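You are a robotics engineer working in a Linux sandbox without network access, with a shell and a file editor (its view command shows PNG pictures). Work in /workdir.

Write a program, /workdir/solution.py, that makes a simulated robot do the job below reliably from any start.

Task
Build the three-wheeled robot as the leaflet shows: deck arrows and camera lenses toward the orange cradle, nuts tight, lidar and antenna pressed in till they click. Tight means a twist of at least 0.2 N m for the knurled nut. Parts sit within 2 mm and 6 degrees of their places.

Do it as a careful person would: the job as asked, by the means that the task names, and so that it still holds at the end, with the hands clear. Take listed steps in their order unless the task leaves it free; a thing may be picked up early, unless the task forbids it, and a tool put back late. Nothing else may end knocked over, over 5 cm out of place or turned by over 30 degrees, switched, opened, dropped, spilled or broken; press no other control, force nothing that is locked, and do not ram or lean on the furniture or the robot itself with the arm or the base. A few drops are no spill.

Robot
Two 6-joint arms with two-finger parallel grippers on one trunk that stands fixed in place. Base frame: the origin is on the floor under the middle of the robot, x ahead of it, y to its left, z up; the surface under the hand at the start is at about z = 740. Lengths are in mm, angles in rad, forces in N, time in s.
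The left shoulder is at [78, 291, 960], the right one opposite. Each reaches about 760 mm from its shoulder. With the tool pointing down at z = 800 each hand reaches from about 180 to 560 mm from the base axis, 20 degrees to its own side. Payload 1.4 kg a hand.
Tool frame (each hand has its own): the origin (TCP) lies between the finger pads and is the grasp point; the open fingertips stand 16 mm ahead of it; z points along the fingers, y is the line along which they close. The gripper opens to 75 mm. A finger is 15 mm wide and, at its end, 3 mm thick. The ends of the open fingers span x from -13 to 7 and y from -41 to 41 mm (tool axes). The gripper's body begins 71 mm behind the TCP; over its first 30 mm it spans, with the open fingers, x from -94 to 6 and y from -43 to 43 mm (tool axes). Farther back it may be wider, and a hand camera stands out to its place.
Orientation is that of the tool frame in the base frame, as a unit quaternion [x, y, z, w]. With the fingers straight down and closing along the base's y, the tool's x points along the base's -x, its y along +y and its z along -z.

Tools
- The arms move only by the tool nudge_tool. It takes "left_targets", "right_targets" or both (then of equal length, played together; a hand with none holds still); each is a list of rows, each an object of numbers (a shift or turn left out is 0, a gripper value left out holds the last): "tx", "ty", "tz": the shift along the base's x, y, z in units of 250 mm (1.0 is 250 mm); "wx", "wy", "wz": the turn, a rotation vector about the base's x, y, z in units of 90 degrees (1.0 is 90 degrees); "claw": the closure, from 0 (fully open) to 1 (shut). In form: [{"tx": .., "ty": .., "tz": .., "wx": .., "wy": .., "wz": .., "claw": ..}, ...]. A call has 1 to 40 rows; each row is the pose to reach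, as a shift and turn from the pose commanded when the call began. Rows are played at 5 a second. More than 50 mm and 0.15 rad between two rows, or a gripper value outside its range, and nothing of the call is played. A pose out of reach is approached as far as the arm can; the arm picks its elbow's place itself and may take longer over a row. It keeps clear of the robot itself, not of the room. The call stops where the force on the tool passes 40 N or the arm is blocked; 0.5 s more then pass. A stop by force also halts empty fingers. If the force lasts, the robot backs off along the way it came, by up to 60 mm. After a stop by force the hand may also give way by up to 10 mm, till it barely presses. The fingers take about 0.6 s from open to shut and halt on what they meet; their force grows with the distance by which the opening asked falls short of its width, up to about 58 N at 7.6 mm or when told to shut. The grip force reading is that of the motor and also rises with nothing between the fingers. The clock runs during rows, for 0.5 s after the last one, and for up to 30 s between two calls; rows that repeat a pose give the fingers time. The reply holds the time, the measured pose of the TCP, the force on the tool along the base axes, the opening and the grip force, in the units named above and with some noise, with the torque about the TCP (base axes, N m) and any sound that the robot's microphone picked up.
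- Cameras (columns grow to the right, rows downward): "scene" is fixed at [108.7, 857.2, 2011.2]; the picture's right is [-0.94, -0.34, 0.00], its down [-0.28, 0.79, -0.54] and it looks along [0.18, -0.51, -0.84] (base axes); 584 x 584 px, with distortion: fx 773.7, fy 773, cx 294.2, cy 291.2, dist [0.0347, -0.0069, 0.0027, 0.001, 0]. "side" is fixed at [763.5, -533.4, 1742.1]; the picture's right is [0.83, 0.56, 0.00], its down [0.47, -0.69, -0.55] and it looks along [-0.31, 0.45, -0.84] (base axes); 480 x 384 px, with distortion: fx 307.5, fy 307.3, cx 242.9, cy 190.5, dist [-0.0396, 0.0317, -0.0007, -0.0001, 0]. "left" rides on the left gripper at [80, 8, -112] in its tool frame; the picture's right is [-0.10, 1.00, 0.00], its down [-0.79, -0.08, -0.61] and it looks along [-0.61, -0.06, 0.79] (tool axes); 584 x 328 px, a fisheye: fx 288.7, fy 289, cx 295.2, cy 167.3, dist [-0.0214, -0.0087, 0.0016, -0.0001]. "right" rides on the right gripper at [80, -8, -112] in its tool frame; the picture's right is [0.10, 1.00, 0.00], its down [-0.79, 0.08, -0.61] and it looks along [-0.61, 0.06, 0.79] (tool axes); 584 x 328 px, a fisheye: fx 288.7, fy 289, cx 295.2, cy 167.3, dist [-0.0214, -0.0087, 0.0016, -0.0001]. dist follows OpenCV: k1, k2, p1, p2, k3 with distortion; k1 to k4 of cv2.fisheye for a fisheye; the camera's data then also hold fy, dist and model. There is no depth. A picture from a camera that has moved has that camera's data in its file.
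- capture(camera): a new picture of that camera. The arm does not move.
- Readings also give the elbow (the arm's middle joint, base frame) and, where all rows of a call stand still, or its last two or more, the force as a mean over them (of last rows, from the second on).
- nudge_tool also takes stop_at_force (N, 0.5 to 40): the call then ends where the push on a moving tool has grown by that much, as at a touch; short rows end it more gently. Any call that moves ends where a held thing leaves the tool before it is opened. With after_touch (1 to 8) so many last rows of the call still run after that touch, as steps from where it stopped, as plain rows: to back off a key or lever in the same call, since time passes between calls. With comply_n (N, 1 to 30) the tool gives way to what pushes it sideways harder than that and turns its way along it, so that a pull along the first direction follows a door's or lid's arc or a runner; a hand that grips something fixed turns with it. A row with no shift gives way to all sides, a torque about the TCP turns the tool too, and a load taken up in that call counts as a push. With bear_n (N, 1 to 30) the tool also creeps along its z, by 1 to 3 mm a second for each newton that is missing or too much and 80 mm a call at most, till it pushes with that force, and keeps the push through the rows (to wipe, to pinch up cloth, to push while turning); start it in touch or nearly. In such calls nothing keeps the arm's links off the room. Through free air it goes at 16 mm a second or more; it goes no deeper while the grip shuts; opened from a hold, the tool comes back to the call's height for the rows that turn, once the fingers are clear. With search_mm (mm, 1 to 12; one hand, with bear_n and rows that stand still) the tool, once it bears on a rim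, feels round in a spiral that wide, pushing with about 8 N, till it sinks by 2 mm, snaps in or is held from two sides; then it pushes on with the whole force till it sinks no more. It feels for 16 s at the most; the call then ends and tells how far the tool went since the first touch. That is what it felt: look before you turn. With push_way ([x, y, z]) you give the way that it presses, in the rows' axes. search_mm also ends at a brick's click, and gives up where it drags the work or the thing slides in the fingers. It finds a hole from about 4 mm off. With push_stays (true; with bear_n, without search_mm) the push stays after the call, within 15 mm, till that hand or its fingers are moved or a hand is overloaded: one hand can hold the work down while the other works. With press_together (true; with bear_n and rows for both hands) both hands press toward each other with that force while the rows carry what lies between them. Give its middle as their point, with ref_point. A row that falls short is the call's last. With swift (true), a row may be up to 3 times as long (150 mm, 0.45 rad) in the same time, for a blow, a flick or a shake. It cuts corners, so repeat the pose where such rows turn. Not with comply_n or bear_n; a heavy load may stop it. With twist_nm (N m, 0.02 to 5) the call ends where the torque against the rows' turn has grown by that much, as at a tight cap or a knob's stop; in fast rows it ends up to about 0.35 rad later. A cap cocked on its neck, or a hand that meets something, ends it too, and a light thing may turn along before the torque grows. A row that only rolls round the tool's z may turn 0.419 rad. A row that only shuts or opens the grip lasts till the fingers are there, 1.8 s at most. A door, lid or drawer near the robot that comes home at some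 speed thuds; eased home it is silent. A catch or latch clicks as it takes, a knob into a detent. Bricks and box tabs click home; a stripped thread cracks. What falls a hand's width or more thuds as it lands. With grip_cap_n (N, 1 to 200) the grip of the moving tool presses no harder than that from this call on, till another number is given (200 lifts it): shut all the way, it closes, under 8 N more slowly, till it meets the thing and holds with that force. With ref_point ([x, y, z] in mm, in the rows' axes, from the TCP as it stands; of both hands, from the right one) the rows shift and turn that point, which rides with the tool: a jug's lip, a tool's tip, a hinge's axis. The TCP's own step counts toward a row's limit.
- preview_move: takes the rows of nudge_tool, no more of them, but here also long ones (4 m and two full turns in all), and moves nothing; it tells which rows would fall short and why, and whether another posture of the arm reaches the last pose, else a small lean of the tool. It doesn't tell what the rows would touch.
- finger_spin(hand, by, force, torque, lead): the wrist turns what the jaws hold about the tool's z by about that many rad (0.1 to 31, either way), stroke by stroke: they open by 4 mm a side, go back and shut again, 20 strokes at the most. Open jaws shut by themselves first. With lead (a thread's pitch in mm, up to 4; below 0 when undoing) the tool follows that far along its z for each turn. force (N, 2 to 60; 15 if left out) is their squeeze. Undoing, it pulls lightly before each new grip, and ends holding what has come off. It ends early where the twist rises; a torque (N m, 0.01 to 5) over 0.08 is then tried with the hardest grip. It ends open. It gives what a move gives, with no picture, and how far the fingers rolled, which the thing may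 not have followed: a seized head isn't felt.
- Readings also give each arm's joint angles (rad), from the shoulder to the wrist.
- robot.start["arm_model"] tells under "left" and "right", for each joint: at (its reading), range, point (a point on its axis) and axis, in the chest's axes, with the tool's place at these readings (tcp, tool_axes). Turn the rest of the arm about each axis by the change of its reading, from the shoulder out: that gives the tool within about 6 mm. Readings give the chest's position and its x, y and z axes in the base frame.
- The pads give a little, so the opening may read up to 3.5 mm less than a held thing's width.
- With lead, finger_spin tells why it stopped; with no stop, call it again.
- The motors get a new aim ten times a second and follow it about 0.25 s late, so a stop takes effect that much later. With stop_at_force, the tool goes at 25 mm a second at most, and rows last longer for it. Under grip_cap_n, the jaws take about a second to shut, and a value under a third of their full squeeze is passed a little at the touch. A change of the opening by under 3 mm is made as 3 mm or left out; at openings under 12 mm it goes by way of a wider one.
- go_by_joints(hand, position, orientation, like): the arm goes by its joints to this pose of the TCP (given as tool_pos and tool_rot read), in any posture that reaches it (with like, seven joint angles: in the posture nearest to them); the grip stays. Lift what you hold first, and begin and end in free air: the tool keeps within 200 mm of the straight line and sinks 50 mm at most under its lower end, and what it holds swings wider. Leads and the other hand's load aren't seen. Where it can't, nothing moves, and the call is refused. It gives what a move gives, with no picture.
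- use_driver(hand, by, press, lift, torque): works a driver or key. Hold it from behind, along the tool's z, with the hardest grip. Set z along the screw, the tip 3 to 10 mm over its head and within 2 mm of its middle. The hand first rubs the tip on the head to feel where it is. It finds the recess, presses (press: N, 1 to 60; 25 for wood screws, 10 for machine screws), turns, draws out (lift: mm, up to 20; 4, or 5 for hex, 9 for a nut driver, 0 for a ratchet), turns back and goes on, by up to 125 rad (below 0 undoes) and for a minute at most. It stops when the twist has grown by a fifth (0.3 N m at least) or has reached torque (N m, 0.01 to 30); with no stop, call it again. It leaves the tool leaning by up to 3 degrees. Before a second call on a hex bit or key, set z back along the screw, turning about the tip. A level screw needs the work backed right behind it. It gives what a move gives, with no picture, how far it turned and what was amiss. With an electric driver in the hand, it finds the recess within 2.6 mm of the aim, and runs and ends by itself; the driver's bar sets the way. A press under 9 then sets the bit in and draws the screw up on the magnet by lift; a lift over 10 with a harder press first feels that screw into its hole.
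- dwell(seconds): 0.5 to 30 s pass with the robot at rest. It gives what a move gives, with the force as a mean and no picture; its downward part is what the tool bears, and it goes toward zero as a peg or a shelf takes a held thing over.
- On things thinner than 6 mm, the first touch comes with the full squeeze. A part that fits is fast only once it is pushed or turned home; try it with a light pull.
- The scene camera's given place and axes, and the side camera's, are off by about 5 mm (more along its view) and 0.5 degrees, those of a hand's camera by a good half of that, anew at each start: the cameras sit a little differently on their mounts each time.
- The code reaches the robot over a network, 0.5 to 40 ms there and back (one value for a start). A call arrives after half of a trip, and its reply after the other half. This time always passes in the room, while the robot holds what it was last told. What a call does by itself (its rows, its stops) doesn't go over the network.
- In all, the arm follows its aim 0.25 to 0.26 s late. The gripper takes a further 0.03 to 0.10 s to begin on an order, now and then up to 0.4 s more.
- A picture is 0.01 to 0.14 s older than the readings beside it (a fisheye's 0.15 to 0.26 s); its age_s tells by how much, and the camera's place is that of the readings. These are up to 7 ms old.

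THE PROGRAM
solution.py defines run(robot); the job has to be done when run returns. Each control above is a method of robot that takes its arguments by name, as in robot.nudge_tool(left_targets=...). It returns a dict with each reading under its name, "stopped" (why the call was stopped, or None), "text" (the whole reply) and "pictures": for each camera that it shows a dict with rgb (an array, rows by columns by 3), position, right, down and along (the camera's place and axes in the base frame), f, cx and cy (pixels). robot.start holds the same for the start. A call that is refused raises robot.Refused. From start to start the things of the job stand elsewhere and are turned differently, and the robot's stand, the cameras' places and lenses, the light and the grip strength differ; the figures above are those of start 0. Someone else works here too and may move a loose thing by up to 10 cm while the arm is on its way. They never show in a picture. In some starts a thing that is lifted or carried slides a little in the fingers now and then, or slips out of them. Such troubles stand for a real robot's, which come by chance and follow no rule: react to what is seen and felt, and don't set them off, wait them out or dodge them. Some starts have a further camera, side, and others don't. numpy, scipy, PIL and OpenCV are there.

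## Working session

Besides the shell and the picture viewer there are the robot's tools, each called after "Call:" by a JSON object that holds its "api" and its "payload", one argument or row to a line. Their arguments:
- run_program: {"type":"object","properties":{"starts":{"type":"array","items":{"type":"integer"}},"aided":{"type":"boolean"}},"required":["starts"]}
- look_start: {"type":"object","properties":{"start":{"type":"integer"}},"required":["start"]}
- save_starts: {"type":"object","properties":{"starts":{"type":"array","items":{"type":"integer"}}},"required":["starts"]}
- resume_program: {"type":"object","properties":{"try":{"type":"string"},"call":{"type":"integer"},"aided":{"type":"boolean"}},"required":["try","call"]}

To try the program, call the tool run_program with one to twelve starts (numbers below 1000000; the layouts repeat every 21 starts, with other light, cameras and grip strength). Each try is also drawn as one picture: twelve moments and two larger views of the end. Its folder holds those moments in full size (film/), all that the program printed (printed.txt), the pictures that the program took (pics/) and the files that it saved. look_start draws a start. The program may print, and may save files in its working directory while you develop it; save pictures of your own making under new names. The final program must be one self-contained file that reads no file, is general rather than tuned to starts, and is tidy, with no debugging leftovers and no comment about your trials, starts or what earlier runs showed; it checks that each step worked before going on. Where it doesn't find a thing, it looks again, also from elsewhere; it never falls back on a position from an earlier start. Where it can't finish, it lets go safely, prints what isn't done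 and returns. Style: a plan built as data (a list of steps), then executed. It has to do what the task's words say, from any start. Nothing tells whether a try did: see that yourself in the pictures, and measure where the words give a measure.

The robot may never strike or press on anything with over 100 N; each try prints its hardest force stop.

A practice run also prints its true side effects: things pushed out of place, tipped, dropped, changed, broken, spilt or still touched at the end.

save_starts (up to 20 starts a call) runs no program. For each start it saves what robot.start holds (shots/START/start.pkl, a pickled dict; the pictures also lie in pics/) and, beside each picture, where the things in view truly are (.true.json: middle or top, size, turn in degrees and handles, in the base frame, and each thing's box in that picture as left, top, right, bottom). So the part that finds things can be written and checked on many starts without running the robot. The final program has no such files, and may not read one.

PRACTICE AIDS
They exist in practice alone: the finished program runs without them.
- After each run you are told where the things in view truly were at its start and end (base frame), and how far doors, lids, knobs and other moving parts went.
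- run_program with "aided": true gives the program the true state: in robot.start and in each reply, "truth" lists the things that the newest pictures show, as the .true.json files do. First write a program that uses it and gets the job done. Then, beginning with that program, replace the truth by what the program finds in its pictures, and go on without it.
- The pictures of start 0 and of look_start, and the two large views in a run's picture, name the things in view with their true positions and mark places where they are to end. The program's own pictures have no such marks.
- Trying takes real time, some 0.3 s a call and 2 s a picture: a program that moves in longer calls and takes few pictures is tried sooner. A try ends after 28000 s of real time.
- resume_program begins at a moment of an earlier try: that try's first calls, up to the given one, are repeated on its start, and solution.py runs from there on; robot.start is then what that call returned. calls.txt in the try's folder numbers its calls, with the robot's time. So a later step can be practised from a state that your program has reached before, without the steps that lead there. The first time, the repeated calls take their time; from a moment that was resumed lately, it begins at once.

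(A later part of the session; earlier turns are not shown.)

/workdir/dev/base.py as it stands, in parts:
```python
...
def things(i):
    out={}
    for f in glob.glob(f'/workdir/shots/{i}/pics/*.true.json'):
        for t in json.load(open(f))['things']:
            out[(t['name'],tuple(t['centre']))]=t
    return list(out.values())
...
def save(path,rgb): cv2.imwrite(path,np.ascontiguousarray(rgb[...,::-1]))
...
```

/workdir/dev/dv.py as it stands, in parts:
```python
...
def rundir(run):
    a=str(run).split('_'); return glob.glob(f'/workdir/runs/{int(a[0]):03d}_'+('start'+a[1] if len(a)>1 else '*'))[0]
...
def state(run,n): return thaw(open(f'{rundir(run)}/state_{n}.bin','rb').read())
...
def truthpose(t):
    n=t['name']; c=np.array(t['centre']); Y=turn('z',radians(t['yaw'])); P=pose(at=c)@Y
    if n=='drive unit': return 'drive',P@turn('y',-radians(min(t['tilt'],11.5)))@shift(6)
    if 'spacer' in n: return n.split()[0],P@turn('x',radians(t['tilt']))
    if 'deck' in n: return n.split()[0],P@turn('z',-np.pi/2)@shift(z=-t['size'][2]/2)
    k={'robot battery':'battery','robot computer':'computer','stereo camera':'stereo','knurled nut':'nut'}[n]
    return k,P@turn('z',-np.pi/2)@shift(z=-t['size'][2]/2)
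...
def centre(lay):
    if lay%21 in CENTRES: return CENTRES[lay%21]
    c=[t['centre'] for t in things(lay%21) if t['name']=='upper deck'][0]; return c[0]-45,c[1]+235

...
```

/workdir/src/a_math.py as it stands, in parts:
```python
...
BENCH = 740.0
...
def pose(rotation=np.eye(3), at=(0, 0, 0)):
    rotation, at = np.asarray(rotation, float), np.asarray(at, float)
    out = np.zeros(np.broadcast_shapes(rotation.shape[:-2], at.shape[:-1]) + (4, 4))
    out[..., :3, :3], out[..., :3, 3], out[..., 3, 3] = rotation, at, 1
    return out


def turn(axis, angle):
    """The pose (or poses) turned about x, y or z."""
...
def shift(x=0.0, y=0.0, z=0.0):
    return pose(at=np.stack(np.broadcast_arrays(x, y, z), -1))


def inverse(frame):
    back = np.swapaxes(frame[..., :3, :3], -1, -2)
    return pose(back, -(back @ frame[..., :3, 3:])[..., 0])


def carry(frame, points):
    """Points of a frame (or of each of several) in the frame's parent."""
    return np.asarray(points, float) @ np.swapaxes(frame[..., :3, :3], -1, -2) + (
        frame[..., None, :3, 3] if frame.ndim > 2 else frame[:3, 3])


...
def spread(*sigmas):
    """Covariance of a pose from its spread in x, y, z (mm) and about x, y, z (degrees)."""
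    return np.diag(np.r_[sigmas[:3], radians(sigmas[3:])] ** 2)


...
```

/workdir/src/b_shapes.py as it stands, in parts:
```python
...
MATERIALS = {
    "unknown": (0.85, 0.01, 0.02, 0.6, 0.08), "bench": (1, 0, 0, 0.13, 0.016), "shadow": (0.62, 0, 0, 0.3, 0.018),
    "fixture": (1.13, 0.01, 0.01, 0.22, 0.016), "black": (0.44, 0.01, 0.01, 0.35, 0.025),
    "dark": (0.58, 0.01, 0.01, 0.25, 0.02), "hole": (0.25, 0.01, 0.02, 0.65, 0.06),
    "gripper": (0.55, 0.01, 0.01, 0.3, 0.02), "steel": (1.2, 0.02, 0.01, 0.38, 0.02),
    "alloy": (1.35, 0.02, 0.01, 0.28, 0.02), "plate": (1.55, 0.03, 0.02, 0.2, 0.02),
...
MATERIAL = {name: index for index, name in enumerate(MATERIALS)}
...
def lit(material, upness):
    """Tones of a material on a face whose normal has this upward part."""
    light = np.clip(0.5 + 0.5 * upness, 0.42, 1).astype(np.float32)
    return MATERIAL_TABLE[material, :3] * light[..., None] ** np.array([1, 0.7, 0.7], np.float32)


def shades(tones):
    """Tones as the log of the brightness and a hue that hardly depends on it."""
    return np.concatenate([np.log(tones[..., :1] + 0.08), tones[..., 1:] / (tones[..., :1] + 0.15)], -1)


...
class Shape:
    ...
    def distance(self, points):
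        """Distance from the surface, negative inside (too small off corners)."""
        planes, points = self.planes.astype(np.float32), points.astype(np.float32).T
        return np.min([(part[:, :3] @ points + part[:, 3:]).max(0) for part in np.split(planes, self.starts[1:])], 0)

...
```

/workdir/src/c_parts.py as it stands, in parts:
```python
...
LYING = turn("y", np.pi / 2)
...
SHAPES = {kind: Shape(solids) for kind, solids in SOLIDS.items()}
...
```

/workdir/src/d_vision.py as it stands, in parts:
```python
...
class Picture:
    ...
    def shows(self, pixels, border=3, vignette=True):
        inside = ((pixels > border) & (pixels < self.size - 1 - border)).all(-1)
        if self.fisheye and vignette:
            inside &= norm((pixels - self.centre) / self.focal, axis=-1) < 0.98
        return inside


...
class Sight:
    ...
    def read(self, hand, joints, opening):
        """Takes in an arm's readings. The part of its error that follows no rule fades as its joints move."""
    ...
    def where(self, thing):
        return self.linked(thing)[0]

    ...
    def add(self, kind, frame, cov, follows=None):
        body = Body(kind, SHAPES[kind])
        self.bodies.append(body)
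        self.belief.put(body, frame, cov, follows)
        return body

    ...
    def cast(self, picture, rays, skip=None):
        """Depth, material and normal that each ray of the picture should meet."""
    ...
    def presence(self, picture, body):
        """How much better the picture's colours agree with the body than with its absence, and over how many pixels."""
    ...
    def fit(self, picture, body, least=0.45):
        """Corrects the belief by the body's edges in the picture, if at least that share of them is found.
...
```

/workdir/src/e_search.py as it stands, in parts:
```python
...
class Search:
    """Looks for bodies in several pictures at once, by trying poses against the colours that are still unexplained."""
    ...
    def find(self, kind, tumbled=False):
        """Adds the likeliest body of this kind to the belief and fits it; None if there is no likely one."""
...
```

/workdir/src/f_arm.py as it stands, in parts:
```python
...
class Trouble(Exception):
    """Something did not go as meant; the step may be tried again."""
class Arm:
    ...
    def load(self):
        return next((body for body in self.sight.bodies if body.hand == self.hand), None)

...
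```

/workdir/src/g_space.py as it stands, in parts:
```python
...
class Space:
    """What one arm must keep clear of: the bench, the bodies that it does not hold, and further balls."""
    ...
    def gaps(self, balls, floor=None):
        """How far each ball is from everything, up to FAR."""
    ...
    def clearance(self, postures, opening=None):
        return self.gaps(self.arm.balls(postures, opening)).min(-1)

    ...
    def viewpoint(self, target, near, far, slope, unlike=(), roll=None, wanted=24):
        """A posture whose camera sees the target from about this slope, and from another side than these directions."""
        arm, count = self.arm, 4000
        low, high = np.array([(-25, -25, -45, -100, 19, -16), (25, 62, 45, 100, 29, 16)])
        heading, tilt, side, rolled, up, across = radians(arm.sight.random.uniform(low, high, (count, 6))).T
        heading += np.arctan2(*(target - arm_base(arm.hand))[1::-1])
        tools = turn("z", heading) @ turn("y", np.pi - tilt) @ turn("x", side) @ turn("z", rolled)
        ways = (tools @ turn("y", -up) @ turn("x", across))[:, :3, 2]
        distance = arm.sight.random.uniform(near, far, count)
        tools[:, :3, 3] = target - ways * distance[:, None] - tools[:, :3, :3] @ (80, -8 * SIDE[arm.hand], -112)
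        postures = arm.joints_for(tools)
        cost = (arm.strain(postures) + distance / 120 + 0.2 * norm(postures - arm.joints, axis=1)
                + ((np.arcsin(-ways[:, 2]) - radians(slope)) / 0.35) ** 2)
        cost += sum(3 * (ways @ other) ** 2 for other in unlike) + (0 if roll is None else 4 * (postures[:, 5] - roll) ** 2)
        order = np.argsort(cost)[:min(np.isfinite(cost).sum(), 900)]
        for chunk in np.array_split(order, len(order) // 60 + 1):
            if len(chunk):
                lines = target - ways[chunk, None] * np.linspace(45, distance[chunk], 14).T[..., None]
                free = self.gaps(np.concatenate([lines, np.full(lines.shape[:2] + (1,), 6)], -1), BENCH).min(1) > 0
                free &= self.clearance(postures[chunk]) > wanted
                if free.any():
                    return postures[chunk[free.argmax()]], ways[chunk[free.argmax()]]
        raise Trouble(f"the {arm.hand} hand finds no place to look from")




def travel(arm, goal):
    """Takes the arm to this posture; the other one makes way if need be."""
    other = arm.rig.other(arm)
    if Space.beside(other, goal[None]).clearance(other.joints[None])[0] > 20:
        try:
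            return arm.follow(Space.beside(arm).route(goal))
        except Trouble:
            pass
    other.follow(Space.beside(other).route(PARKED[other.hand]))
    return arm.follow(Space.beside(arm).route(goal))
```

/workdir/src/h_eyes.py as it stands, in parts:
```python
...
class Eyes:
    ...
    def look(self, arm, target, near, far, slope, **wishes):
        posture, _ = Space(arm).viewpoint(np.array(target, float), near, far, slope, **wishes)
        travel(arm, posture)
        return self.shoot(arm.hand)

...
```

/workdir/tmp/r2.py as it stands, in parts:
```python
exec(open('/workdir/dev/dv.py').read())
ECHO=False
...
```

Call:
{"api": "run_program", "payload": {
  "starts": [0,3,5,7,9,10,12,13],
  "aided": true
}}

```text
start 0: the program ran to its end; ended at 41 s after 19 calls; force stops 0; side effects: none; picture: runs/012_start0/film.png
truly, at the start (base frame, mm): drive unit middle [276.0, 471.0, 761.0], turned 98.0 degrees; drive unit middle [357.0, 483.0, 761.0], turned 94.0 degrees; drive unit middle [256.0, 295.0, 770.0], turned 160.0 degrees; short spacer middle [378.0, -236.0, 755.0], turned -61.0 degrees; short spacer middle [302.0, -84.0, 755.0], turned 15.0 degrees; short spacer middle [389.0, -491.0, 755.0], turned 90.0 degrees; long spacer middle [346.0, -333.0, 765.0], turned -145.0 degrees; long spacer middle [238.0, -258.0, 771.0], turned 46.0 degrees; long spacer middle [293.0, -42.0, 765.0], turned 30.0 degrees; lower deck middle [481.0, 221.0, 760.0], turned -170.0 degrees; upper deck middle [524.0, -273.0, 761.0], turned 4.0 degrees; robot battery middle [495.0, 382.0, 755.0], turned 178.0 degrees; robot computer middle [642.0, 330.0, 751.0], turned -171.0 degrees; stereo camera middle [333.0, -400.0, 754.0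], turned 155.0 degrees; knurled nut middle [495.0, -504.0, 748.0], turned 130.0 degrees; knurled nut middle [331.0, -527.0, 748.0], turned -50.0 degrees
truly, at the end (base frame, mm): drive unit middle [276.0, 471.0, 761.0], turned 98.0 degrees; drive unit middle [357.0, 483.0, 761.0], turned 94.0 degrees; drive unit middle [256.0, 295.0, 770.0], turned 160.0 degrees; short spacer middle [378.0, -236.0, 755.0], turned -61.0 degrees; short spacer middle [302.0, -84.0, 755.0], turned 15.0 degrees; short spacer middle [389.0, -491.0, 755.0], turned 90.0 degrees; long spacer middle [346.0, -333.0, 765.0], turned -145.0 degrees; long spacer middle [238.0, -258.0, 771.0], turned 46.0 degrees; long spacer middle [293.0, -42.0, 765.0], turned 30.0 degrees; lower deck middle [481.0, 221.0, 760.0], turned -170.0 degrees; upper deck middle [524.0, -273.0, 761.0], turned 4.0 degrees; robot battery middle [495.0, 382.0, 755.0], turned 178.0 degrees; robot computer middle [642.0, 330.0, 751.0], turned -171.0 degrees; stereo camera middle [333.0, -400.0, 754.0], turned 155.0 degrees; knurled nut middle [495.0, -504.0, 748.0], turned 130.0 degrees; knurled nut middle [331.0, -527.0, 748.0], turned -50.0 degrees
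), near, far, slope, **wishes)
                 ~~~~~~~~~~~~~~~~~~~~^^^^^^^^^^^^^^^^^^^^^^^^^^^^^^^^^^^^^^^^^^^^^^^^^^^^^
  File "solution.py", line 1392, in viewpoint
    raise Trouble(f"the {arm.hand} hand finds no place to look from")
<run_path>.Trouble: the left hand finds no place to look from

calls 19 pics 9 real 46s in calls 31s

start 3: the program ran to its end; ended at 46 s after 22 calls; force stops 0; side effects: none; picture: runs/012_start3/film.png
truly, at the start (base frame, mm): drive unit middle [463.0, 478.0, 761.0], turned 163.0 degrees; drive unit middle [341.0, 305.0, 771.0], turned 180.0 degrees; drive unit middle [277.0, 153.0, 761.0], turned -53.0 degrees; short spacer middle [378.0, -232.0, 755.0], turned 71.0 degrees; short spacer middle [350.0, -159.0, 755.0], turned 37.0 degrees; short spacer middle [339.0, -102.0, 755.0], turned -124.0 degrees; long spacer middle [565.0, -441.0, 765.0], turned -34.0 degrees; long spacer middle [499.0, -463.0, 765.0], turned -135.0 degrees; long spacer middle [418.0, -504.0, 765.0], turned -131.0 degrees; lower deck middle [511.0, 281.0, 760.0], turned -2.0 degrees; upper deck middle [520.0, -205.0, 761.0], turned -90.0 degrees; robot battery middle [688.0, 510.0, 755.0], turned 146.0 degrees; robot computer middle [706.0, 245.0, 751.0], turned 48.0 degrees; stereo camera middle [313.0, -468.0, 754.0], turned 141.0 degrees; knurled nut middle [400.0, -125.0, 748.0], turned -81.0 degrees; knurled nut middle [620.0, -329.0, 748.0], turned 67.0 degrees
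truly, at the end (base frame, mm): drive unit middle [463.0, 478.0, 761.0], turned 163.0 degrees; drive unit middle [341.0, 305.0, 771.0], turned 180.0 degrees; drive unit middle [277.0, 153.0, 761.0], turned -53.0 degrees; short spacer middle [378.0, -232.0, 755.0], turned 71.0 degrees; short spacer middle [350.0, -159.0, 755.0], turned 37.0 degrees; short spacer middle [339.0, -102.0, 755.0], turned -124.0 degrees; long spacer middle [565.0, -441.0, 765.0], turned -34.0 degrees; long spacer middle [499.0, -463.0, 765.0], turned -135.0 degrees; long spacer middle [418.0, -504.0, 765.0], turned -131.0 degrees; lower deck middle [511.0, 281.0, 760.0], turned -2.0 degrees; upper deck middle [520.0, -205.0, 761.0], turned -90.0 degrees; robot battery middle [688.0, 510.0, 755.0], turned 146.0 degrees; robot computer middle [706.0, 245.0, 751.0], turned 48.0 degrees; stereo camera middle [313.0, -468.0, 754.0], turned 141.0 degrees; knurled nut middle [400.0, -125.0, 748.0], turned -81.0 degrees; knurled nut middle [620.0, -329.0, 748.0], turned 67.0 degrees
), near, far, slope, **wishes)
                 ~~~~~~~~~~~~~~~~~~~~^^^^^^^^^^^^^^^^^^^^^^^^^^^^^^^^^^^^^^^^^^^^^^^^^^^^^
  File "solution.py", line 1392, in viewpoint
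    raise Trouble(f"the {arm.hand} hand finds no place to look from")
<run_path>.Trouble: the left hand finds no place to look from

calls 22 pics 10 real 52s in calls 40s

start 5: the program ran to its end; ended at 73 s after 41 calls; force stops 0; side effects: none; picture: runs/012_start5/film.png
truly, at the start (base frame, mm): drive unit middle [527.0, 472.0, 761.0], turned -142.0 degrees; drive unit middle [344.0, 281.0, 770.0], turned 129.0 degrees; drive unit middle [391.0, 170.0, 771.0], turned 180.0 degrees; short spacer middle [389.0, 9.0, 755.0], turned 129.0 degrees; short spacer middle [394.0, -283.0, 755.0], turned 93.0 degrees; short spacer middle [363.0, -477.0, 755.0], turned 63.0 degrees; long spacer middle [387.0, -67.0, 765.0], turned 84.0 degrees; long spacer middle [596.0, -504.0, 765.0], turned 17.0 degrees; long spacer middle [352.0, -23.0, 765.0], turned 178.0 degrees; lower deck middle [601.0, 221.0, 760.0], turned -95.0 degrees; upper deck middle [570.0, -255.0, 761.0], turned -90.0 degrees; robot battery middle [728.0, 375.0, 755.0], turned -74.0 degrees; robot computer middle [383.0, 438.0, 751.0], turned -15.0 degrees; stereo camera middle [452.0, -455.0, 754.0], turned 68.0 degrees; knurled nut middle [753.0, -381.0, 748.0], turned 69.0 degrees; knurled nut middle [419.0, -525.0, 748.0], turned 23.0 degrees
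truly, at the end (base frame, mm): drive unit middle [527.0, 472.0, 761.0], turned -142.0 degrees; drive unit middle [344.0, 281.0, 770.0], turned 129.0 degrees; drive unit middle [391.0, 170.0, 771.0], turned 180.0 degrees; short spacer middle [389.0, 9.0, 755.0], turned 129.0 degrees; short spacer middle [394.0, -283.0, 755.0], turned 93.0 degrees; short spacer middle [363.0, -477.0, 755.0], turned 63.0 degrees; long spacer middle [387.0, -67.0, 765.0], turned 84.0 degrees; long spacer middle [596.0, -504.0, 765.0], turned 17.0 degrees; long spacer middle [352.0, -23.0, 765.0], turned 178.0 degrees; lower deck middle [601.0, 221.0, 760.0], turned -95.0 degrees; upper deck middle [570.0, -255.0, 761.0], turned -90.0 degrees; robot battery middle [728.0, 375.0, 755.0], turned -74.0 degrees; robot computer middle [383.0, 438.0, 751.0], turned -15.0 degrees; stereo camera middle [452.0, -455.0, 754.0], turned 68.0 degrees; knurled nut middle [753.0, -381.0, 748.0], turned 69.0 degrees; knurled nut middle [419.0, -525.0, 748.0], turned 23.0 degrees
calls 41 pics 20 real 78s in calls 60s

start 7: the program ran to its end; ended at 83 s after 43 calls; force stops 0; side effects: none; picture: runs/012_start7/film.png
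truly, at the start (base frame, mm): drive unit middle [535.0, 377.0, 761.0], turned -18.0 degrees; drive unit middle [391.0, 155.0, 771.0], turned 180.0 degrees; drive unit middle [391.0, 70.0, 771.0], turned 180.0 degrees; short spacer middle [372.0, -78.0, 755.0], turned 85.0 degrees; short spacer middle [450.0, -476.0, 755.0], turned -131.0 degrees; short spacer middle [415.0, -280.0, 755.0], turned -19.0 degrees; long spacer middle [394.0, -459.0, 765.0], turned 111.0 degrees; long spacer middle [417.0, -634.0, 765.0], turned -85.0 degrees; long spacer middle [570.0, -458.0, 756.0], turned 171.0 degrees; lower deck middle [603.0, 211.0, 756.0], turned 7.0 degrees; upper deck middle [570.0, -355.0, 761.0], turned -90.0 degrees; robot battery middle [363.0, -21.0, 755.0], turned -25.0 degrees; robot computer middle [435.0, 303.0, 751.0], turned 78.0 degrees; stereo camera middle [397.0, -168.0, 754.0], turned 96.0 degrees; knurled nut middle [340.0, -169.0, 748.0], turned 167.0 degrees; knurled nut middle [439.0, -535.0, 748.0], turned -120.0 degrees
truly, at the end (base frame, mm): drive unit middle [535.0, 377.0, 761.0], turned -18.0 degrees; drive unit middle [391.0, 155.0, 771.0], turned 180.0 degrees; drive unit middle [391.0, 70.0, 771.0], turned 180.0 degrees; short spacer middle [372.0, -78.0, 755.0], turned 85.0 degrees; short spacer middle [450.0, -476.0, 755.0], turned -131.0 degrees; short spacer middle [415.0, -280.0, 755.0], turned -19.0 degrees; long spacer middle [394.0, -459.0, 765.0], turned 111.0 degrees; long spacer middle [417.0, -634.0, 765.0], turned -85.0 degrees; long spacer middle [570.0, -458.0, 756.0], turned 171.0 degrees; lower deck middle [603.0, 211.0, 756.0], turned 7.0 degrees; upper deck middle [570.0, -355.0, 761.0], turned -90.0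 degrees; robot battery middle [363.0, -21.0, 755.0], turned -25.0 degrees; robot computer middle [435.0, 303.0, 751.0], turned 78.0 degrees; stereo camera middle [397.0, -168.0, 754.0], turned 96.0 degrees; knurled nut middle [340.0, -169.0, 748.0], turned 167.0 degrees; knurled nut middle [439.0, -535.0, 748.0], turned -120.0 degrees
calls 43 pics 20 real 80s in calls 63s

start 9: the program ran to its end; ended at 55 s after 26 calls; force stops 0; side effects: none; picture: runs/012_start9/film.png
truly, at the start (base frame, mm): drive unit middle [376.0, 290.0, 761.0], turned 81.0 degrees; drive unit middle [423.0, 463.0, 761.0], turned -3.0 degrees; drive unit middle [400.0, 82.0, 761.0], turned 175.0 degrees; short spacer middle [420.0, -66.0, 755.0], turned 163.0 degrees; short spacer middle [438.0, -337.0, 755.0], turned 173.0 degrees; short spacer middle [523.0, -336.0, 755.0], turned -42.0 degrees; long spacer middle [420.0, 16.0, 765.0], turned -125.0 degrees; long spacer middle [363.0, -14.0, 765.0], turned 17.0 degrees; long spacer middle [482.0, -362.0, 765.0], turned 52.0 degrees; lower deck middle [586.0, 269.0, 760.0], turned -163.0 degrees; upper deck middle [620.0, -205.0, 761.0], turned -90.0 degrees; robot battery middle [564.0, 457.0, 755.0], turned 82.0 degrees; robot computer middle [757.0, 462.0, 751.0], turned -168.0 degrees; stereo camera middle [478.0, -259.0, 754.0], turned -87.0 degrees; knurled nut middle [736.0, 122.0, 748.0], turned 138.0 degrees; knurled nut middle [496.0, -126.0, 748.0], turned 166.0 degrees
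truly, at the end (base frame, mm): drive unit middle [376.0, 290.0, 761.0], turned 81.0 degrees; drive unit middle [423.0, 463.0, 761.0], turned -3.0 degrees; drive unit middle [400.0, 82.0, 761.0], turned 175.0 degrees; short spacer middle [420.0, -66.0, 755.0], turned 163.0 degrees; short spacer middle [438.0, -337.0, 755.0], turned 173.0 degrees; short spacer middle [523.0, -336.0, 755.0], turned -42.0 degrees; long spacer middle [420.0, 16.0, 765.0], turned -125.0 degrees; long spacer middle [363.0, -14.0, 765.0], turned 17.0 degrees; long spacer middle [482.0, -362.0, 765.0], turned 52.0 degrees; lower deck middle [586.0, 269.0, 760.0], turned -163.0 degrees; upper deck middle [620.0, -205.0, 761.0], turned -90.0 degrees; robot battery middle [564.0, 457.0, 755.0], turned 82.0 degrees; robot computer middle [757.0, 462.0, 751.0], turned -168.0 degrees; stereo camera middle [478.0, -259.0, 754.0], turned -87.0 degrees; knurled nut middle [736.0, 122.0, 748.0], turned 138.0 degrees; knurled nut middle [496.0, -126.0, 748.0], turned 166.0 degrees
), near, far, slope, **wishes)
                 ~~~~~~~~~~~~~~~~~~~~^^^^^^^^^^^^^^^^^^^^^^^^^^^^^^^^^^^^^^^^^^^^^^^^^^^^^
  File "solution.py", line 1392, in viewpoint
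    raise Trouble(f"the {arm.hand} hand finds no place to look from")
<run_path>.Trouble: the left hand finds no place to look from

calls 26 pics 12 real 62s in calls 46s

start 10: the program ran to its end; ended at 74 s after 41 calls; force stops 0; side effects: none; picture: runs/012_start10/film.png
truly, at the start (base frame, mm): drive unit middle [391.0, 440.0, 771.0], turned 180.0 degrees; drive unit middle [517.0, 462.0, 761.0], turned -23.0 degrees; drive unit middle [465.0, 352.0, 761.0], turned -2.0 degrees; short spacer middle [368.0, 99.0, 755.0], turned -31.0 degrees; short spacer middle [461.0, -267.0, 755.0], turned -93.0 degrees; short spacer middle [457.0, -365.0, 755.0], turned 46.0 degrees; long spacer middle [450.0, -179.0, 765.0], turned 168.0 degrees; long spacer middle [610.0, -255.0, 747.0], turned -25.0 degrees; long spacer middle [350.0, -192.0, 771.0], turned -154.0 degrees; lower deck middle [623.0, 302.0, 760.0], turned -179.0 degrees; upper deck middle [570.0, -155.0, 761.0], turned -90.0 degrees; robot battery middle [778.0, 411.0, 755.0], turned 47.0 degrees; robot computer middle [631.0, 490.0, 751.0], turned -46.0 degrees; stereo camera middle [344.0, -408.0, 754.0], turned 128.0 degrees; knurled nut middle [430.0, -73.0, 748.0], turned -48.0 degrees; knurled nut middle [446.0, -122.0, 748.0], turned -88.0 degrees
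truly, at the end (base frame, mm): drive unit middle [391.0, 440.0, 771.0], turned 180.0 degrees; drive unit middle [517.0, 462.0, 761.0], turned -23.0 degrees; drive unit middle [465.0, 352.0, 761.0], turned -2.0 degrees; short spacer middle [368.0, 99.0, 755.0], turned -31.0 degrees; short spacer middle [461.0, -267.0, 755.0], turned -93.0 degrees; short spacer middle [457.0, -365.0, 755.0], turned 46.0 degrees; long spacer middle [450.0, -179.0, 765.0], turned 168.0 degrees; long spacer middle [610.0, -255.0, 747.0], turned -25.0 degrees; long spacer middle [350.0, -192.0, 771.0], turned -154.0 degrees; lower deck middle [623.0, 302.0, 760.0], turned -179.0 degrees; upper deck middle [570.0, -155.0, 761.0], turned -90.0 degrees; robot battery middle [778.0, 411.0, 755.0], turned 47.0 degrees; robot computer middle [631.0, 490.0, 751.0], turned -46.0 degrees; stereo camera middle [344.0, -408.0, 754.0], turned 128.0 degrees; knurled nut middle [430.0, -73.0, 748.0], turned -48.0 degrees; knurled nut middle [446.0, -122.0, 748.0], turned -88.0 degrees
calls 41 pics 20 real 74s in calls 56s

start 12: the program ran to its end; ended at 71 s after 41 calls; force stops 0; side effects: none; picture: runs/012_start12/film.png
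truly, at the start (base frame, mm): drive unit middle [241.0, 390.0, 771.0], turned 180.0 degrees; drive unit middle [282.0, 250.0, 761.0], turned 93.0 degrees; drive unit middle [203.0, 150.0, 761.0], turned -86.0 degrees; short spacer middle [528.0, 3.0, 755.0], turned 99.0 degrees; short spacer middle [455.0, -314.0, 747.0], turned 174.0 degrees; short spacer middle [305.0, -242.0, 755.0], turned 117.0 degrees; long spacer middle [293.0, -310.0, 765.0], turned -78.0 degrees; long spacer middle [540.0, -296.0, 765.0], turned -65.0 degrees; long spacer middle [515.0, -433.0, 765.0], turned 70.0 degrees; lower deck middle [452.0, 271.0, 760.0], turned 169.0 degrees; upper deck middle [420.0, -205.0, 761.0], turned -90.0 degrees; robot battery middle [272.0, 478.0, 755.0], turned -144.0 degrees; robot computer middle [527.0, 445.0, 751.0], turned -178.0 degrees; stereo camera middle [276.0, -156.0, 754.0], turned 14.0 degrees; knurled nut middle [240.0, -33.0, 748.0], turned 3.0 degrees; knurled nut middle [574.0, -84.0, 748.0], turned 116.0 degrees
truly, at the end (base frame, mm): drive unit middle [241.0, 390.0, 771.0], turned 180.0 degrees; drive unit middle [282.0, 250.0, 761.0], turned 93.0 degrees; drive unit middle [203.0, 150.0, 761.0], turned -86.0 degrees; short spacer middle [528.0, 3.0, 755.0], turned 99.0 degrees; short spacer middle [455.0, -314.0, 747.0], turned 174.0 degrees; short spacer middle [305.0, -242.0, 755.0], turned 117.0 degrees; long spacer middle [293.0, -310.0, 765.0], turned -78.0 degrees; long spacer middle [540.0, -296.0, 765.0], turned -65.0 degrees; long spacer middle [515.0, -433.0, 765.0], turned 70.0 degrees; lower deck middle [452.0, 271.0, 760.0], turned 169.0 degrees; upper deck middle [420.0, -205.0, 761.0], turned -90.0 degrees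; robot battery middle [272.0, 478.0, 755.0], turned -144.0 degrees; robot computer middle [527.0, 445.0, 751.0], turned -178.0 degrees; stereo camera middle [276.0, -156.0, 754.0], turned 14.0 degrees; knurled nut middle [240.0, -33.0, 748.0], turned 3.0 degrees; knurled nut middle [574.0, -84.0, 748.0], turned 116.0 degrees
calls 41 pics 20 real 69s in calls 54s

start 13: the program ran to its end; ended at 84 s after 42 calls; force stops 0; side effects: none; picture: runs/012_start13/film.png
truly, at the start (base frame, mm): drive unit middle [391.0, 440.0, 771.0], turned 180.0 degrees; drive unit middle [391.0, 355.0, 771.0], turned 180.0 degrees; drive unit middle [377.0, 565.0, 761.0], turned -77.0 degrees; short spacer middle [362.0, 17.0, 755.0], turned -129.0 degrees; short spacer middle [353.0, -272.0, 761.0], turned -28.0 degrees; short spacer middle [598.0, -266.0, 755.0], turned -124.0 degrees; long spacer middle [342.0, -108.0, 771.0], turned -134.0 degrees; long spacer middle [679.0, -279.0, 765.0], turned -99.0 degrees; long spacer middle [309.0, -198.0, 765.0], turned 96.0 degrees; lower deck middle [570.0, 315.0, 760.0], turned -90.0 degrees; upper deck middle [570.0, -155.0, 761.0], turned -90.0 degrees; robot battery middle [478.0, 459.0, 755.0], turned -80.0 degrees; robot computer middle [721.0, 526.0, 751.0], turned 74.0 degrees; stereo camera middle [780.0, -293.0, 754.0], turned 65.0 degrees; knurled nut middle [406.0, -240.0, 748.0], turned 175.0 degrees; knurled nut middle [374.0, 180.0, 748.0], turned -59.0 degrees
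truly, at the end (base frame, mm): drive unit middle [391.0, 440.0, 771.0], turned 180.0 degrees; drive unit middle [391.0, 355.0, 771.0], turned 180.0 degrees; drive unit middle [377.0, 565.0, 761.0], turned -77.0 degrees; short spacer middle [362.0, 17.0, 755.0], turned -129.0 degrees; short spacer middle [353.0, -272.0, 761.0], turned -28.0 degrees; short spacer middle [598.0, -266.0, 755.0], turned -124.0 degrees; long spacer middle [342.0, -108.0, 771.0], turned -134.0 degrees; long spacer middle [679.0, -279.0, 765.0], turned -99.0 degrees; long spacer middle [309.0, -198.0, 765.0], turned 96.0 degrees; lower deck middle [570.0, 315.0, 760.0], turned -90.0 degrees; upper deck middle [570.0, -155.0, 761.0], turned -90.0 degrees; robot battery middle [478.0, 459.0, 755.0], turned -80.0 degrees; robot computer middle [721.0, 526.0, 751.0], turned 74.0 degrees; stereo camera middle [780.0, -293.0, 754.0], turned 65.0 degrees; knurled nut middle [406.0, -240.0, 748.0], turned 175.0 degrees; knurled nut middle [374.0, 180.0, 748.0], turned -59.0 degrees
calls 42 pics 20 real 79s in calls 60s
```

```bash
cd /workdir; python - <<'E'
p='/workdir/src/g_space.py'; s=open(p).read()
a=s.index('        order = np.argsort(cost)[:min('); b=s.index('def travel')
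s=s[:a]+'''        order, best, least = np.argsort(cost)[:np.isfinite(cost).sum()], None, np.inf
        for first in range(0, min(len(order), 1200), 60):
            chunk = order[first:first + 60]
            if cost[chunk[0]] > least:
                break
            lines = target - ways[chunk, None] * np.linspace(45, distance[chunk], 14).T[..., None]
            hidden = self.gaps(np.concatenate([lines, np.full(lines.shape[:2] + (1,), 6)], -1), BENCH).min(1) < 0
            total = np.where(self.clearance(postures[chunk]) > wanted, cost[chunk] + 4 * hidden, np.inf)
            if total.min() < least:
                best, least = chunk[total.argmin()], total.min()
        if best is None:
            raise Trouble(f"the {arm.hand} hand finds no place to look from")
        return postures[best]


'''+s[b:]
open(p,'w').write(s)
p='/workdir/src/h_eyes.py'; s=open(p).read()
s=s.replace("posture, _ = Space(arm)","posture = Space(arm)")
open(p,'w').write(s)
E
cat >> dev/dv.py <<'E'
def last_state(run):
    return state(run,max(int(f.split('_')[-1][:-4]) for f in glob.glob(rundir(run)+'/state_*.bin')))
def start_of(run): return int(rundir(run).split('start')[-1])
E
cat > tmp/col3.py <<'E'
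exec(open('/workdir/dev/dv.py').read())
ECHO=False; note=lambda *a:None
D=[]
for run in ('12_5','12_7','12_10','12_12','12_13','12_9','12_3','12_0'):
    E=last_state(run); S=E.sight; st=start_of(run); off=S.station[:3,3]-(*centre(st),BENCH); print(run,off,[b.kind for b in S.bodies])
    for t in things(st):
        k,T=truthpose(t)
        if 5<t['tilt']<80 and k!='drive' or (k=='drive' and t['tilt']>13): continue
        if t['tilt']==90: T=pose(at=t['centre'])@turn('z',radians(t['yaw']))@LYING; continue
        b=S.add(k,shift(*off)@T,spread(2,2,.7,.5,.5,1))
    for b in S.bodies[4:]:
        for p in sorted(E.album,key=lambda p:-S.presence(p,b)[1])[:8]: S.fit(p,b)
    F=Search(S,E.album)
    for k in('lidar','antenna'):
        b=F.find(k); print(k,b and S.where(b)[:3,3])
    for p in E.album:
        px=np.stack(np.meshgrid(np.arange(0,p.size[0]),np.arange(0,p.size[1],2)),-1); sh=px.shape[:2]; px=px.reshape(-1,2)
        rays=p.rays(px); d,m,n=S.cast(p,rays); key=(m*10+np.round(n[:,2]*2)).reshape(sh).astype(np.float32)
        ok=((cv2.erode(key,np.ones((3,3)))==cv2.dilate(key,np.ones((3,3)))).ravel())&p.shows(px)&(m!=0)&(m!=MATERIAL['gripper'])
        ok&=(m!=1)|(np.random.rand(len(m))<.02); ok&=(m!=MATERIAL['paper'])|(np.random.rand(len(m))<.05)
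        kind=np.full(len(m),-1); cam=S.where(p); X=cam[:3,3]+rays[ok]@cam[:3,:3].T*d[ok,None]; kk=np.full(len(X),-1)
        for b in S.bodies: kk[abs(b.shape.distance(carry(inverse(S.where(b)),X)))<.2]=list(SHAPES).index(b.kind)
        D.append(np.c_[np.full(ok.sum(),st),np.full(ok.sum(),('left','right','scene','side').index(p.camera)),m[ok],kk,n[ok,2],p.tones[px[ok,1],px[ok,0]],norm((px[ok]-p.centre)/p.focal,axis=1)])
np.save('tmp/col3.npy',np.vstack(D).astype(np.float32))
E
python tmp/col3.py
cat > tmp/col4.py <<'E'
exec(open('/workdir/dev/dv.py').read())
D=np.load('tmp/col3.npy'); names=list(MATERIALS); K=list(SHAPES)
for m in np.unique(D[:,2]).astype(int):
  for k in np.unique(D[D[:,2]==m,3]).astype(int):
    s=''
    for lo,hi in((.85,1.1),(-.25,.25)):
        X=D[(D[:,2]==m)&(D[:,3]==k)&(D[:,4]>lo)&(D[:,4]<hi)]
        if len(X)<60: s+=' '*62; continue
        sh=shades(X[:,5:8]); e=shades(lit(np.full(len(X),m),X[:,4])); r=sh-e
        s+=f" {len(X):6d} tone{np.median(X[:,5:8],0)} res{np.median(r,0)} sd{(np.percentile(r,84,0)-np.percentile(r,16,0))/2}"
    if s.strip(): print(f"{names[m]:8s}{K[k][:7] if k>=0 else '':8s}",s.replace('  ',' '),MATERIALS[names[m]][3:])
X=D[D[:,2]==1]
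for a in np.arange(0,1,.1): print(round(a,1),np.median(X[(X[:,1]<2)&(X[:,8]>a)&(X[:,8]<a+.1),5]).round(2),end='; ')
E
python tmp/col4.py
```

```text
12_5 [-9.68  2.87  0.  ] ['trunk', 'chassis', 'racks', 'leaflet']
lidar None
antenna [ 605.67 -407.79  749.82]
12_7 [ 4.37 -3.61  0.01] ['trunk', 'chassis', 'racks', 'leaflet']
lidar [ 327.59 -483.95  739.67]
antenna [ 619.5  -514.99  751.4 ]
12_10 [14.07  0.83  0.01] ['trunk', 'chassis', 'racks', 'leaflet']
lidar None
antenna [ 628.68 -309.43  750.45]
12_12 [8.19 0.99 0.02] ['trunk', 'chassis', 'racks']
lidar [131.72  12.82 740.04]
antenna [168.74 147.22 761.12]
12_13 [-4.09 -3.45  0.02] ['trunk', 'chassis', 'racks', 'leaflet']
lidar [ 440.74 -325.13  740.24]
antenna [ 614.85 -312.36  747.35]
12_9 [7.47 1.88 0.01] ['trunk', 'chassis', 'racks', 'leaflet']
lidar [325.39 -26.42 740.12]
antenna [338.21 120.88 747.1 ]
12_3 [ 0.37 -2.66  0.01] ['trunk', 'chassis', 'racks', 'leaflet']
lidar [218.82 104.07 740.15]
antenna [ 683.99 -235.73  746.96]
12_0 [ 1.93 -2.61  0.  ] ['trunk', 'chassis', 'racks', 'leaflet']
lidar [ 586.99 -439.56  740.34]
antenna [ 434.26 -290.46  751.2 ]
bench             59490 tone[0.98 0.  0. ] res[-0.01 0.  0. ] sd[0.13 0.01 0.01]                                (0.13, 0.016)
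fixture racks     79127 tone[1.1 0.02 0.01] res[-0.03 0.  0. ] sd[0.16 0.  0.01]  1905 tone[0.53 0.01 0. ] res[-0.06 -0.  -0.01] sd[0.2 0.01 0.01] (0.22, 0.016)
black   chassis    357 tone[0.44 0.01 0.01] res[ 0.01 0.  -0.01] sd[0.18 0.01 0.01]  2808 tone[ 0.16 0.  -0. ] res[-0.24 -0.01 -0.03] sd[0.29 0.02 0.03] (0.35, 0.025)
black   drive      512 tone[0.47 0.01 0.01] res[ 0.08 -0.  -0.01] sd[0.19 0.01 0.01]  272 tone[ 0.2 -0. -0. ] res[-0.01 -0.02 -0.03] sd[0.19 0.02 0.02] (0.35, 0.025)
black   short      123 tone[ 0.33 0.  -0.01] res[-0.23 -0.02 -0.05] sd[0.17 0.01 0.01]  3305 tone[ 0.11 -0.01 -0.01] res[-0.45 -0.04 -0.06] sd[0.21 0.02 0.02] (0.35, 0.025)
black   upper      1984 tone[0.48 0.01 0.01] res[ 0.07 -0.  -0. ] sd[0.13 0.01 0.01]  1037 tone[0.23 0.01 0.01] res[0.04 0.  0.01] sd[0.11 0.01 0.01] (0.35, 0.025)
black   stereo                                    266 tone[ 0.22 -0.01 -0.01] res[ 0.02 -0.03 -0.05] sd[0.3 0.02 0.04] (0.35, 0.025)
black   lidar      4019 tone[0.62 0.01 0. ] res[ 0.3 -0.  -0.01] sd[0.25 0.01 0.02]  1641 tone[0.22 0.01 0.01] res[0.  0.02 0. ] sd[0.31 0.02 0.03] (0.35, 0.025)
black   antenna     70 tone[0.35 0.  0. ] res[-0.18 -0.01 -0.01] sd[0.32 0.02 0.03]  1095 tone[0.25 0.  0. ] res[ 0.09 -0.01 -0.02] sd[0.39 0.01 0.01] (0.35, 0.025)
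dark    chassis    4971 tone[0.57 0.01 0. ] res[-0.01 0.  -0.01] sd[0.1 0.01 0.01]                                (0.25, 0.02)
dark    lidar                                     607 tone[ 0.24 0.  -0. ] res[-0.15 -0.01 -0.02] sd[0.43 0.02 0.04] (0.25, 0.02)
hole    upper      1290 tone[0.48 0.01 0.01] res[ 0.53 -0.01 -0.03] sd[0.73 0.01 0.01]                                (0.65, 0.06)
steel   chassis    181 tone[1.31 0.03 0.02] res[0.08 0.  0. ] sd[0.38 0.01 0.01] 11818 tone[0.7 0.01 0. ] res[ 0.14 -0.  -0.01] sd[0.23 0.01 0.01] (0.38, 0.02)
steel   drive      4621 tone[1.22 0.02 0.01] res[0.04 0.  0. ] sd[0.34 0.01 0.01]                                (0.38, 0.02)
alloy   drive     10985 tone[1.57 0.03 0.02] res[0.15 0.01 0.01] sd[0.22 0.01 0.01]  3844 tone[ 0.68 0.  -0.01] res[ 0.01 -0.01 -0.01] sd[0.15 0.01 0.01] (0.28, 0.02)
alloy   stereo     6483 tone[1.08 0.01 0.01] res[-0.21 -0.  -0. ] sd[0.15 0.01 0.01]  2924 tone[ 0.38 -0.01 -0.01] res[-0.49 -0.03 -0.02] sd[0.12 0.01 0.01] (0.28, 0.02)
plate   chassis   376157 tone[1.73 0.04 0.03] res[0.11 0.  0. ] sd[0.12 0.01 0.01]                                (0.2, 0.02)
white   upper     111379 tone[1.72 0.04 0.06] res[0.  0.  0.01] sd[0.08 0.01 0.01]                                (0.14, 0.02)
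paper   leaflet    783 tone[0.95 0.01 0. ] res[-0.46 -0.03 -0.06] sd[0.21 0.02 0.03]                                (0.28, 0.025)
wood    chassis                                   9735 tone[0.41 0.06 0.13] res[-0.04 0.01 0.01] sd[0.24 0.01 0.03] (0.28, 0.04)
teal    lower     84159 tone[ 0.98 -0.32 -0.15] res[0.01 0.01 0.01] sd[0.11 0.06 0.03]                                (0.16, 0.06)
orange  chassis    260 tone[1.14 0.48 0.49] res[0.06 0.06 0.04] sd[0.08 0.04 0.06]  1063 tone[0.37 0.23 0.23] res[-0.31 0.1  0.06] sd[0.23 0.05 0.07] (0.25, 0.1)
orange  lower      1108 tone[1.11 0.54 0.64] res[0.03 0.12 0.16] sd[0.07 0.09 0.11]                                (0.25, 0.1)
orange  upper      781 tone[1.03 0.52 0.63] res[-0.04 0.14 0.2 ] sd[0.13 0.07 0.12]                                (0.25, 0.1)
red     long       132 tone[0.69 0.52 0.32] res[0.04 0.06 0.04] sd[0.19 0.03 0.02]  5382 tone[0.29 0.24 0.14] res[-0.1 -0.02 -0.02] sd[0.13 0.1 0.07] (0.22, 0.1)
brass   nut        3795 tone[1.13 0.18 0.47] res[0.  0.04 0.07] sd[0.32 0.04 0.06]  377 tone[0.35 0.07 0.17] res[-0.39 0.  -0. ] sd[0.1 0.02 0.04] (0.33, 0.07)
yellow  battery    2319 tone[1.34 0.22 0.74] res[-0.  0.03 0.05] sd[0.08 0.02 0.07]  4597 tone[0.6 0.13 0.4 ] res[-0.1  0.03 0.04] sd[0.18 0.01 0.05] (0.18, 0.08)
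purple  compute    127 tone[ 0.91 0.2 -0.3 ] res[ 0.25 0.03 -0.02] sd[0.22 0.01 0.02]  1114 tone[ 0.3  0.07 -0.13] res[-0.1 -0.01 -0.01] sd[0.16 0.02 0.03] (0.22, 0.04)
fins    compute    3893 tone[ 0.69 0.16 -0.26] res[0.16 0.02 0. ] sd[0.23 0.02 0.03]                                (0.25, 0.04)
blue    drive                                     2357 tone[ 0.32 -0.08 -0.18] res[-0.12 -0.02 -0.03] sd[0.14 0.06 0.1 ] (0.2, 0.09)
rubber  drive      6152 tone[ 0.37 -0.01 -0.02] res[-0.08 0.01 0.02] sd[0.26 0.06 0.13]  2001 tone[ 0.21 -0.01 -0.02] res[ 0.01 -0.  0. ] sd[0.28 0.07 0.17] (0.3, 0.08)
label   battery    4903 tone[1.65 0.04 0.06] res[0.06 0.  0. ] sd[0.3 0.01 0.01]                                (0.35, 0.05)
rim     lower                                     2127 tone[ 0.14 -0.04 -0.02] res[-0.34 -0.01 -0. ] sd[0.2 0.05 0.03] (0.45, 0.08)
0.0 1.0; 0.1 1.0; 0.2 0.98; 0.3 0.98; 0.4 0.99; 0.5 0.98; 0.6 0.97; 0.7 0.99; 0.8 0.98; 0.9 0.99; 
```

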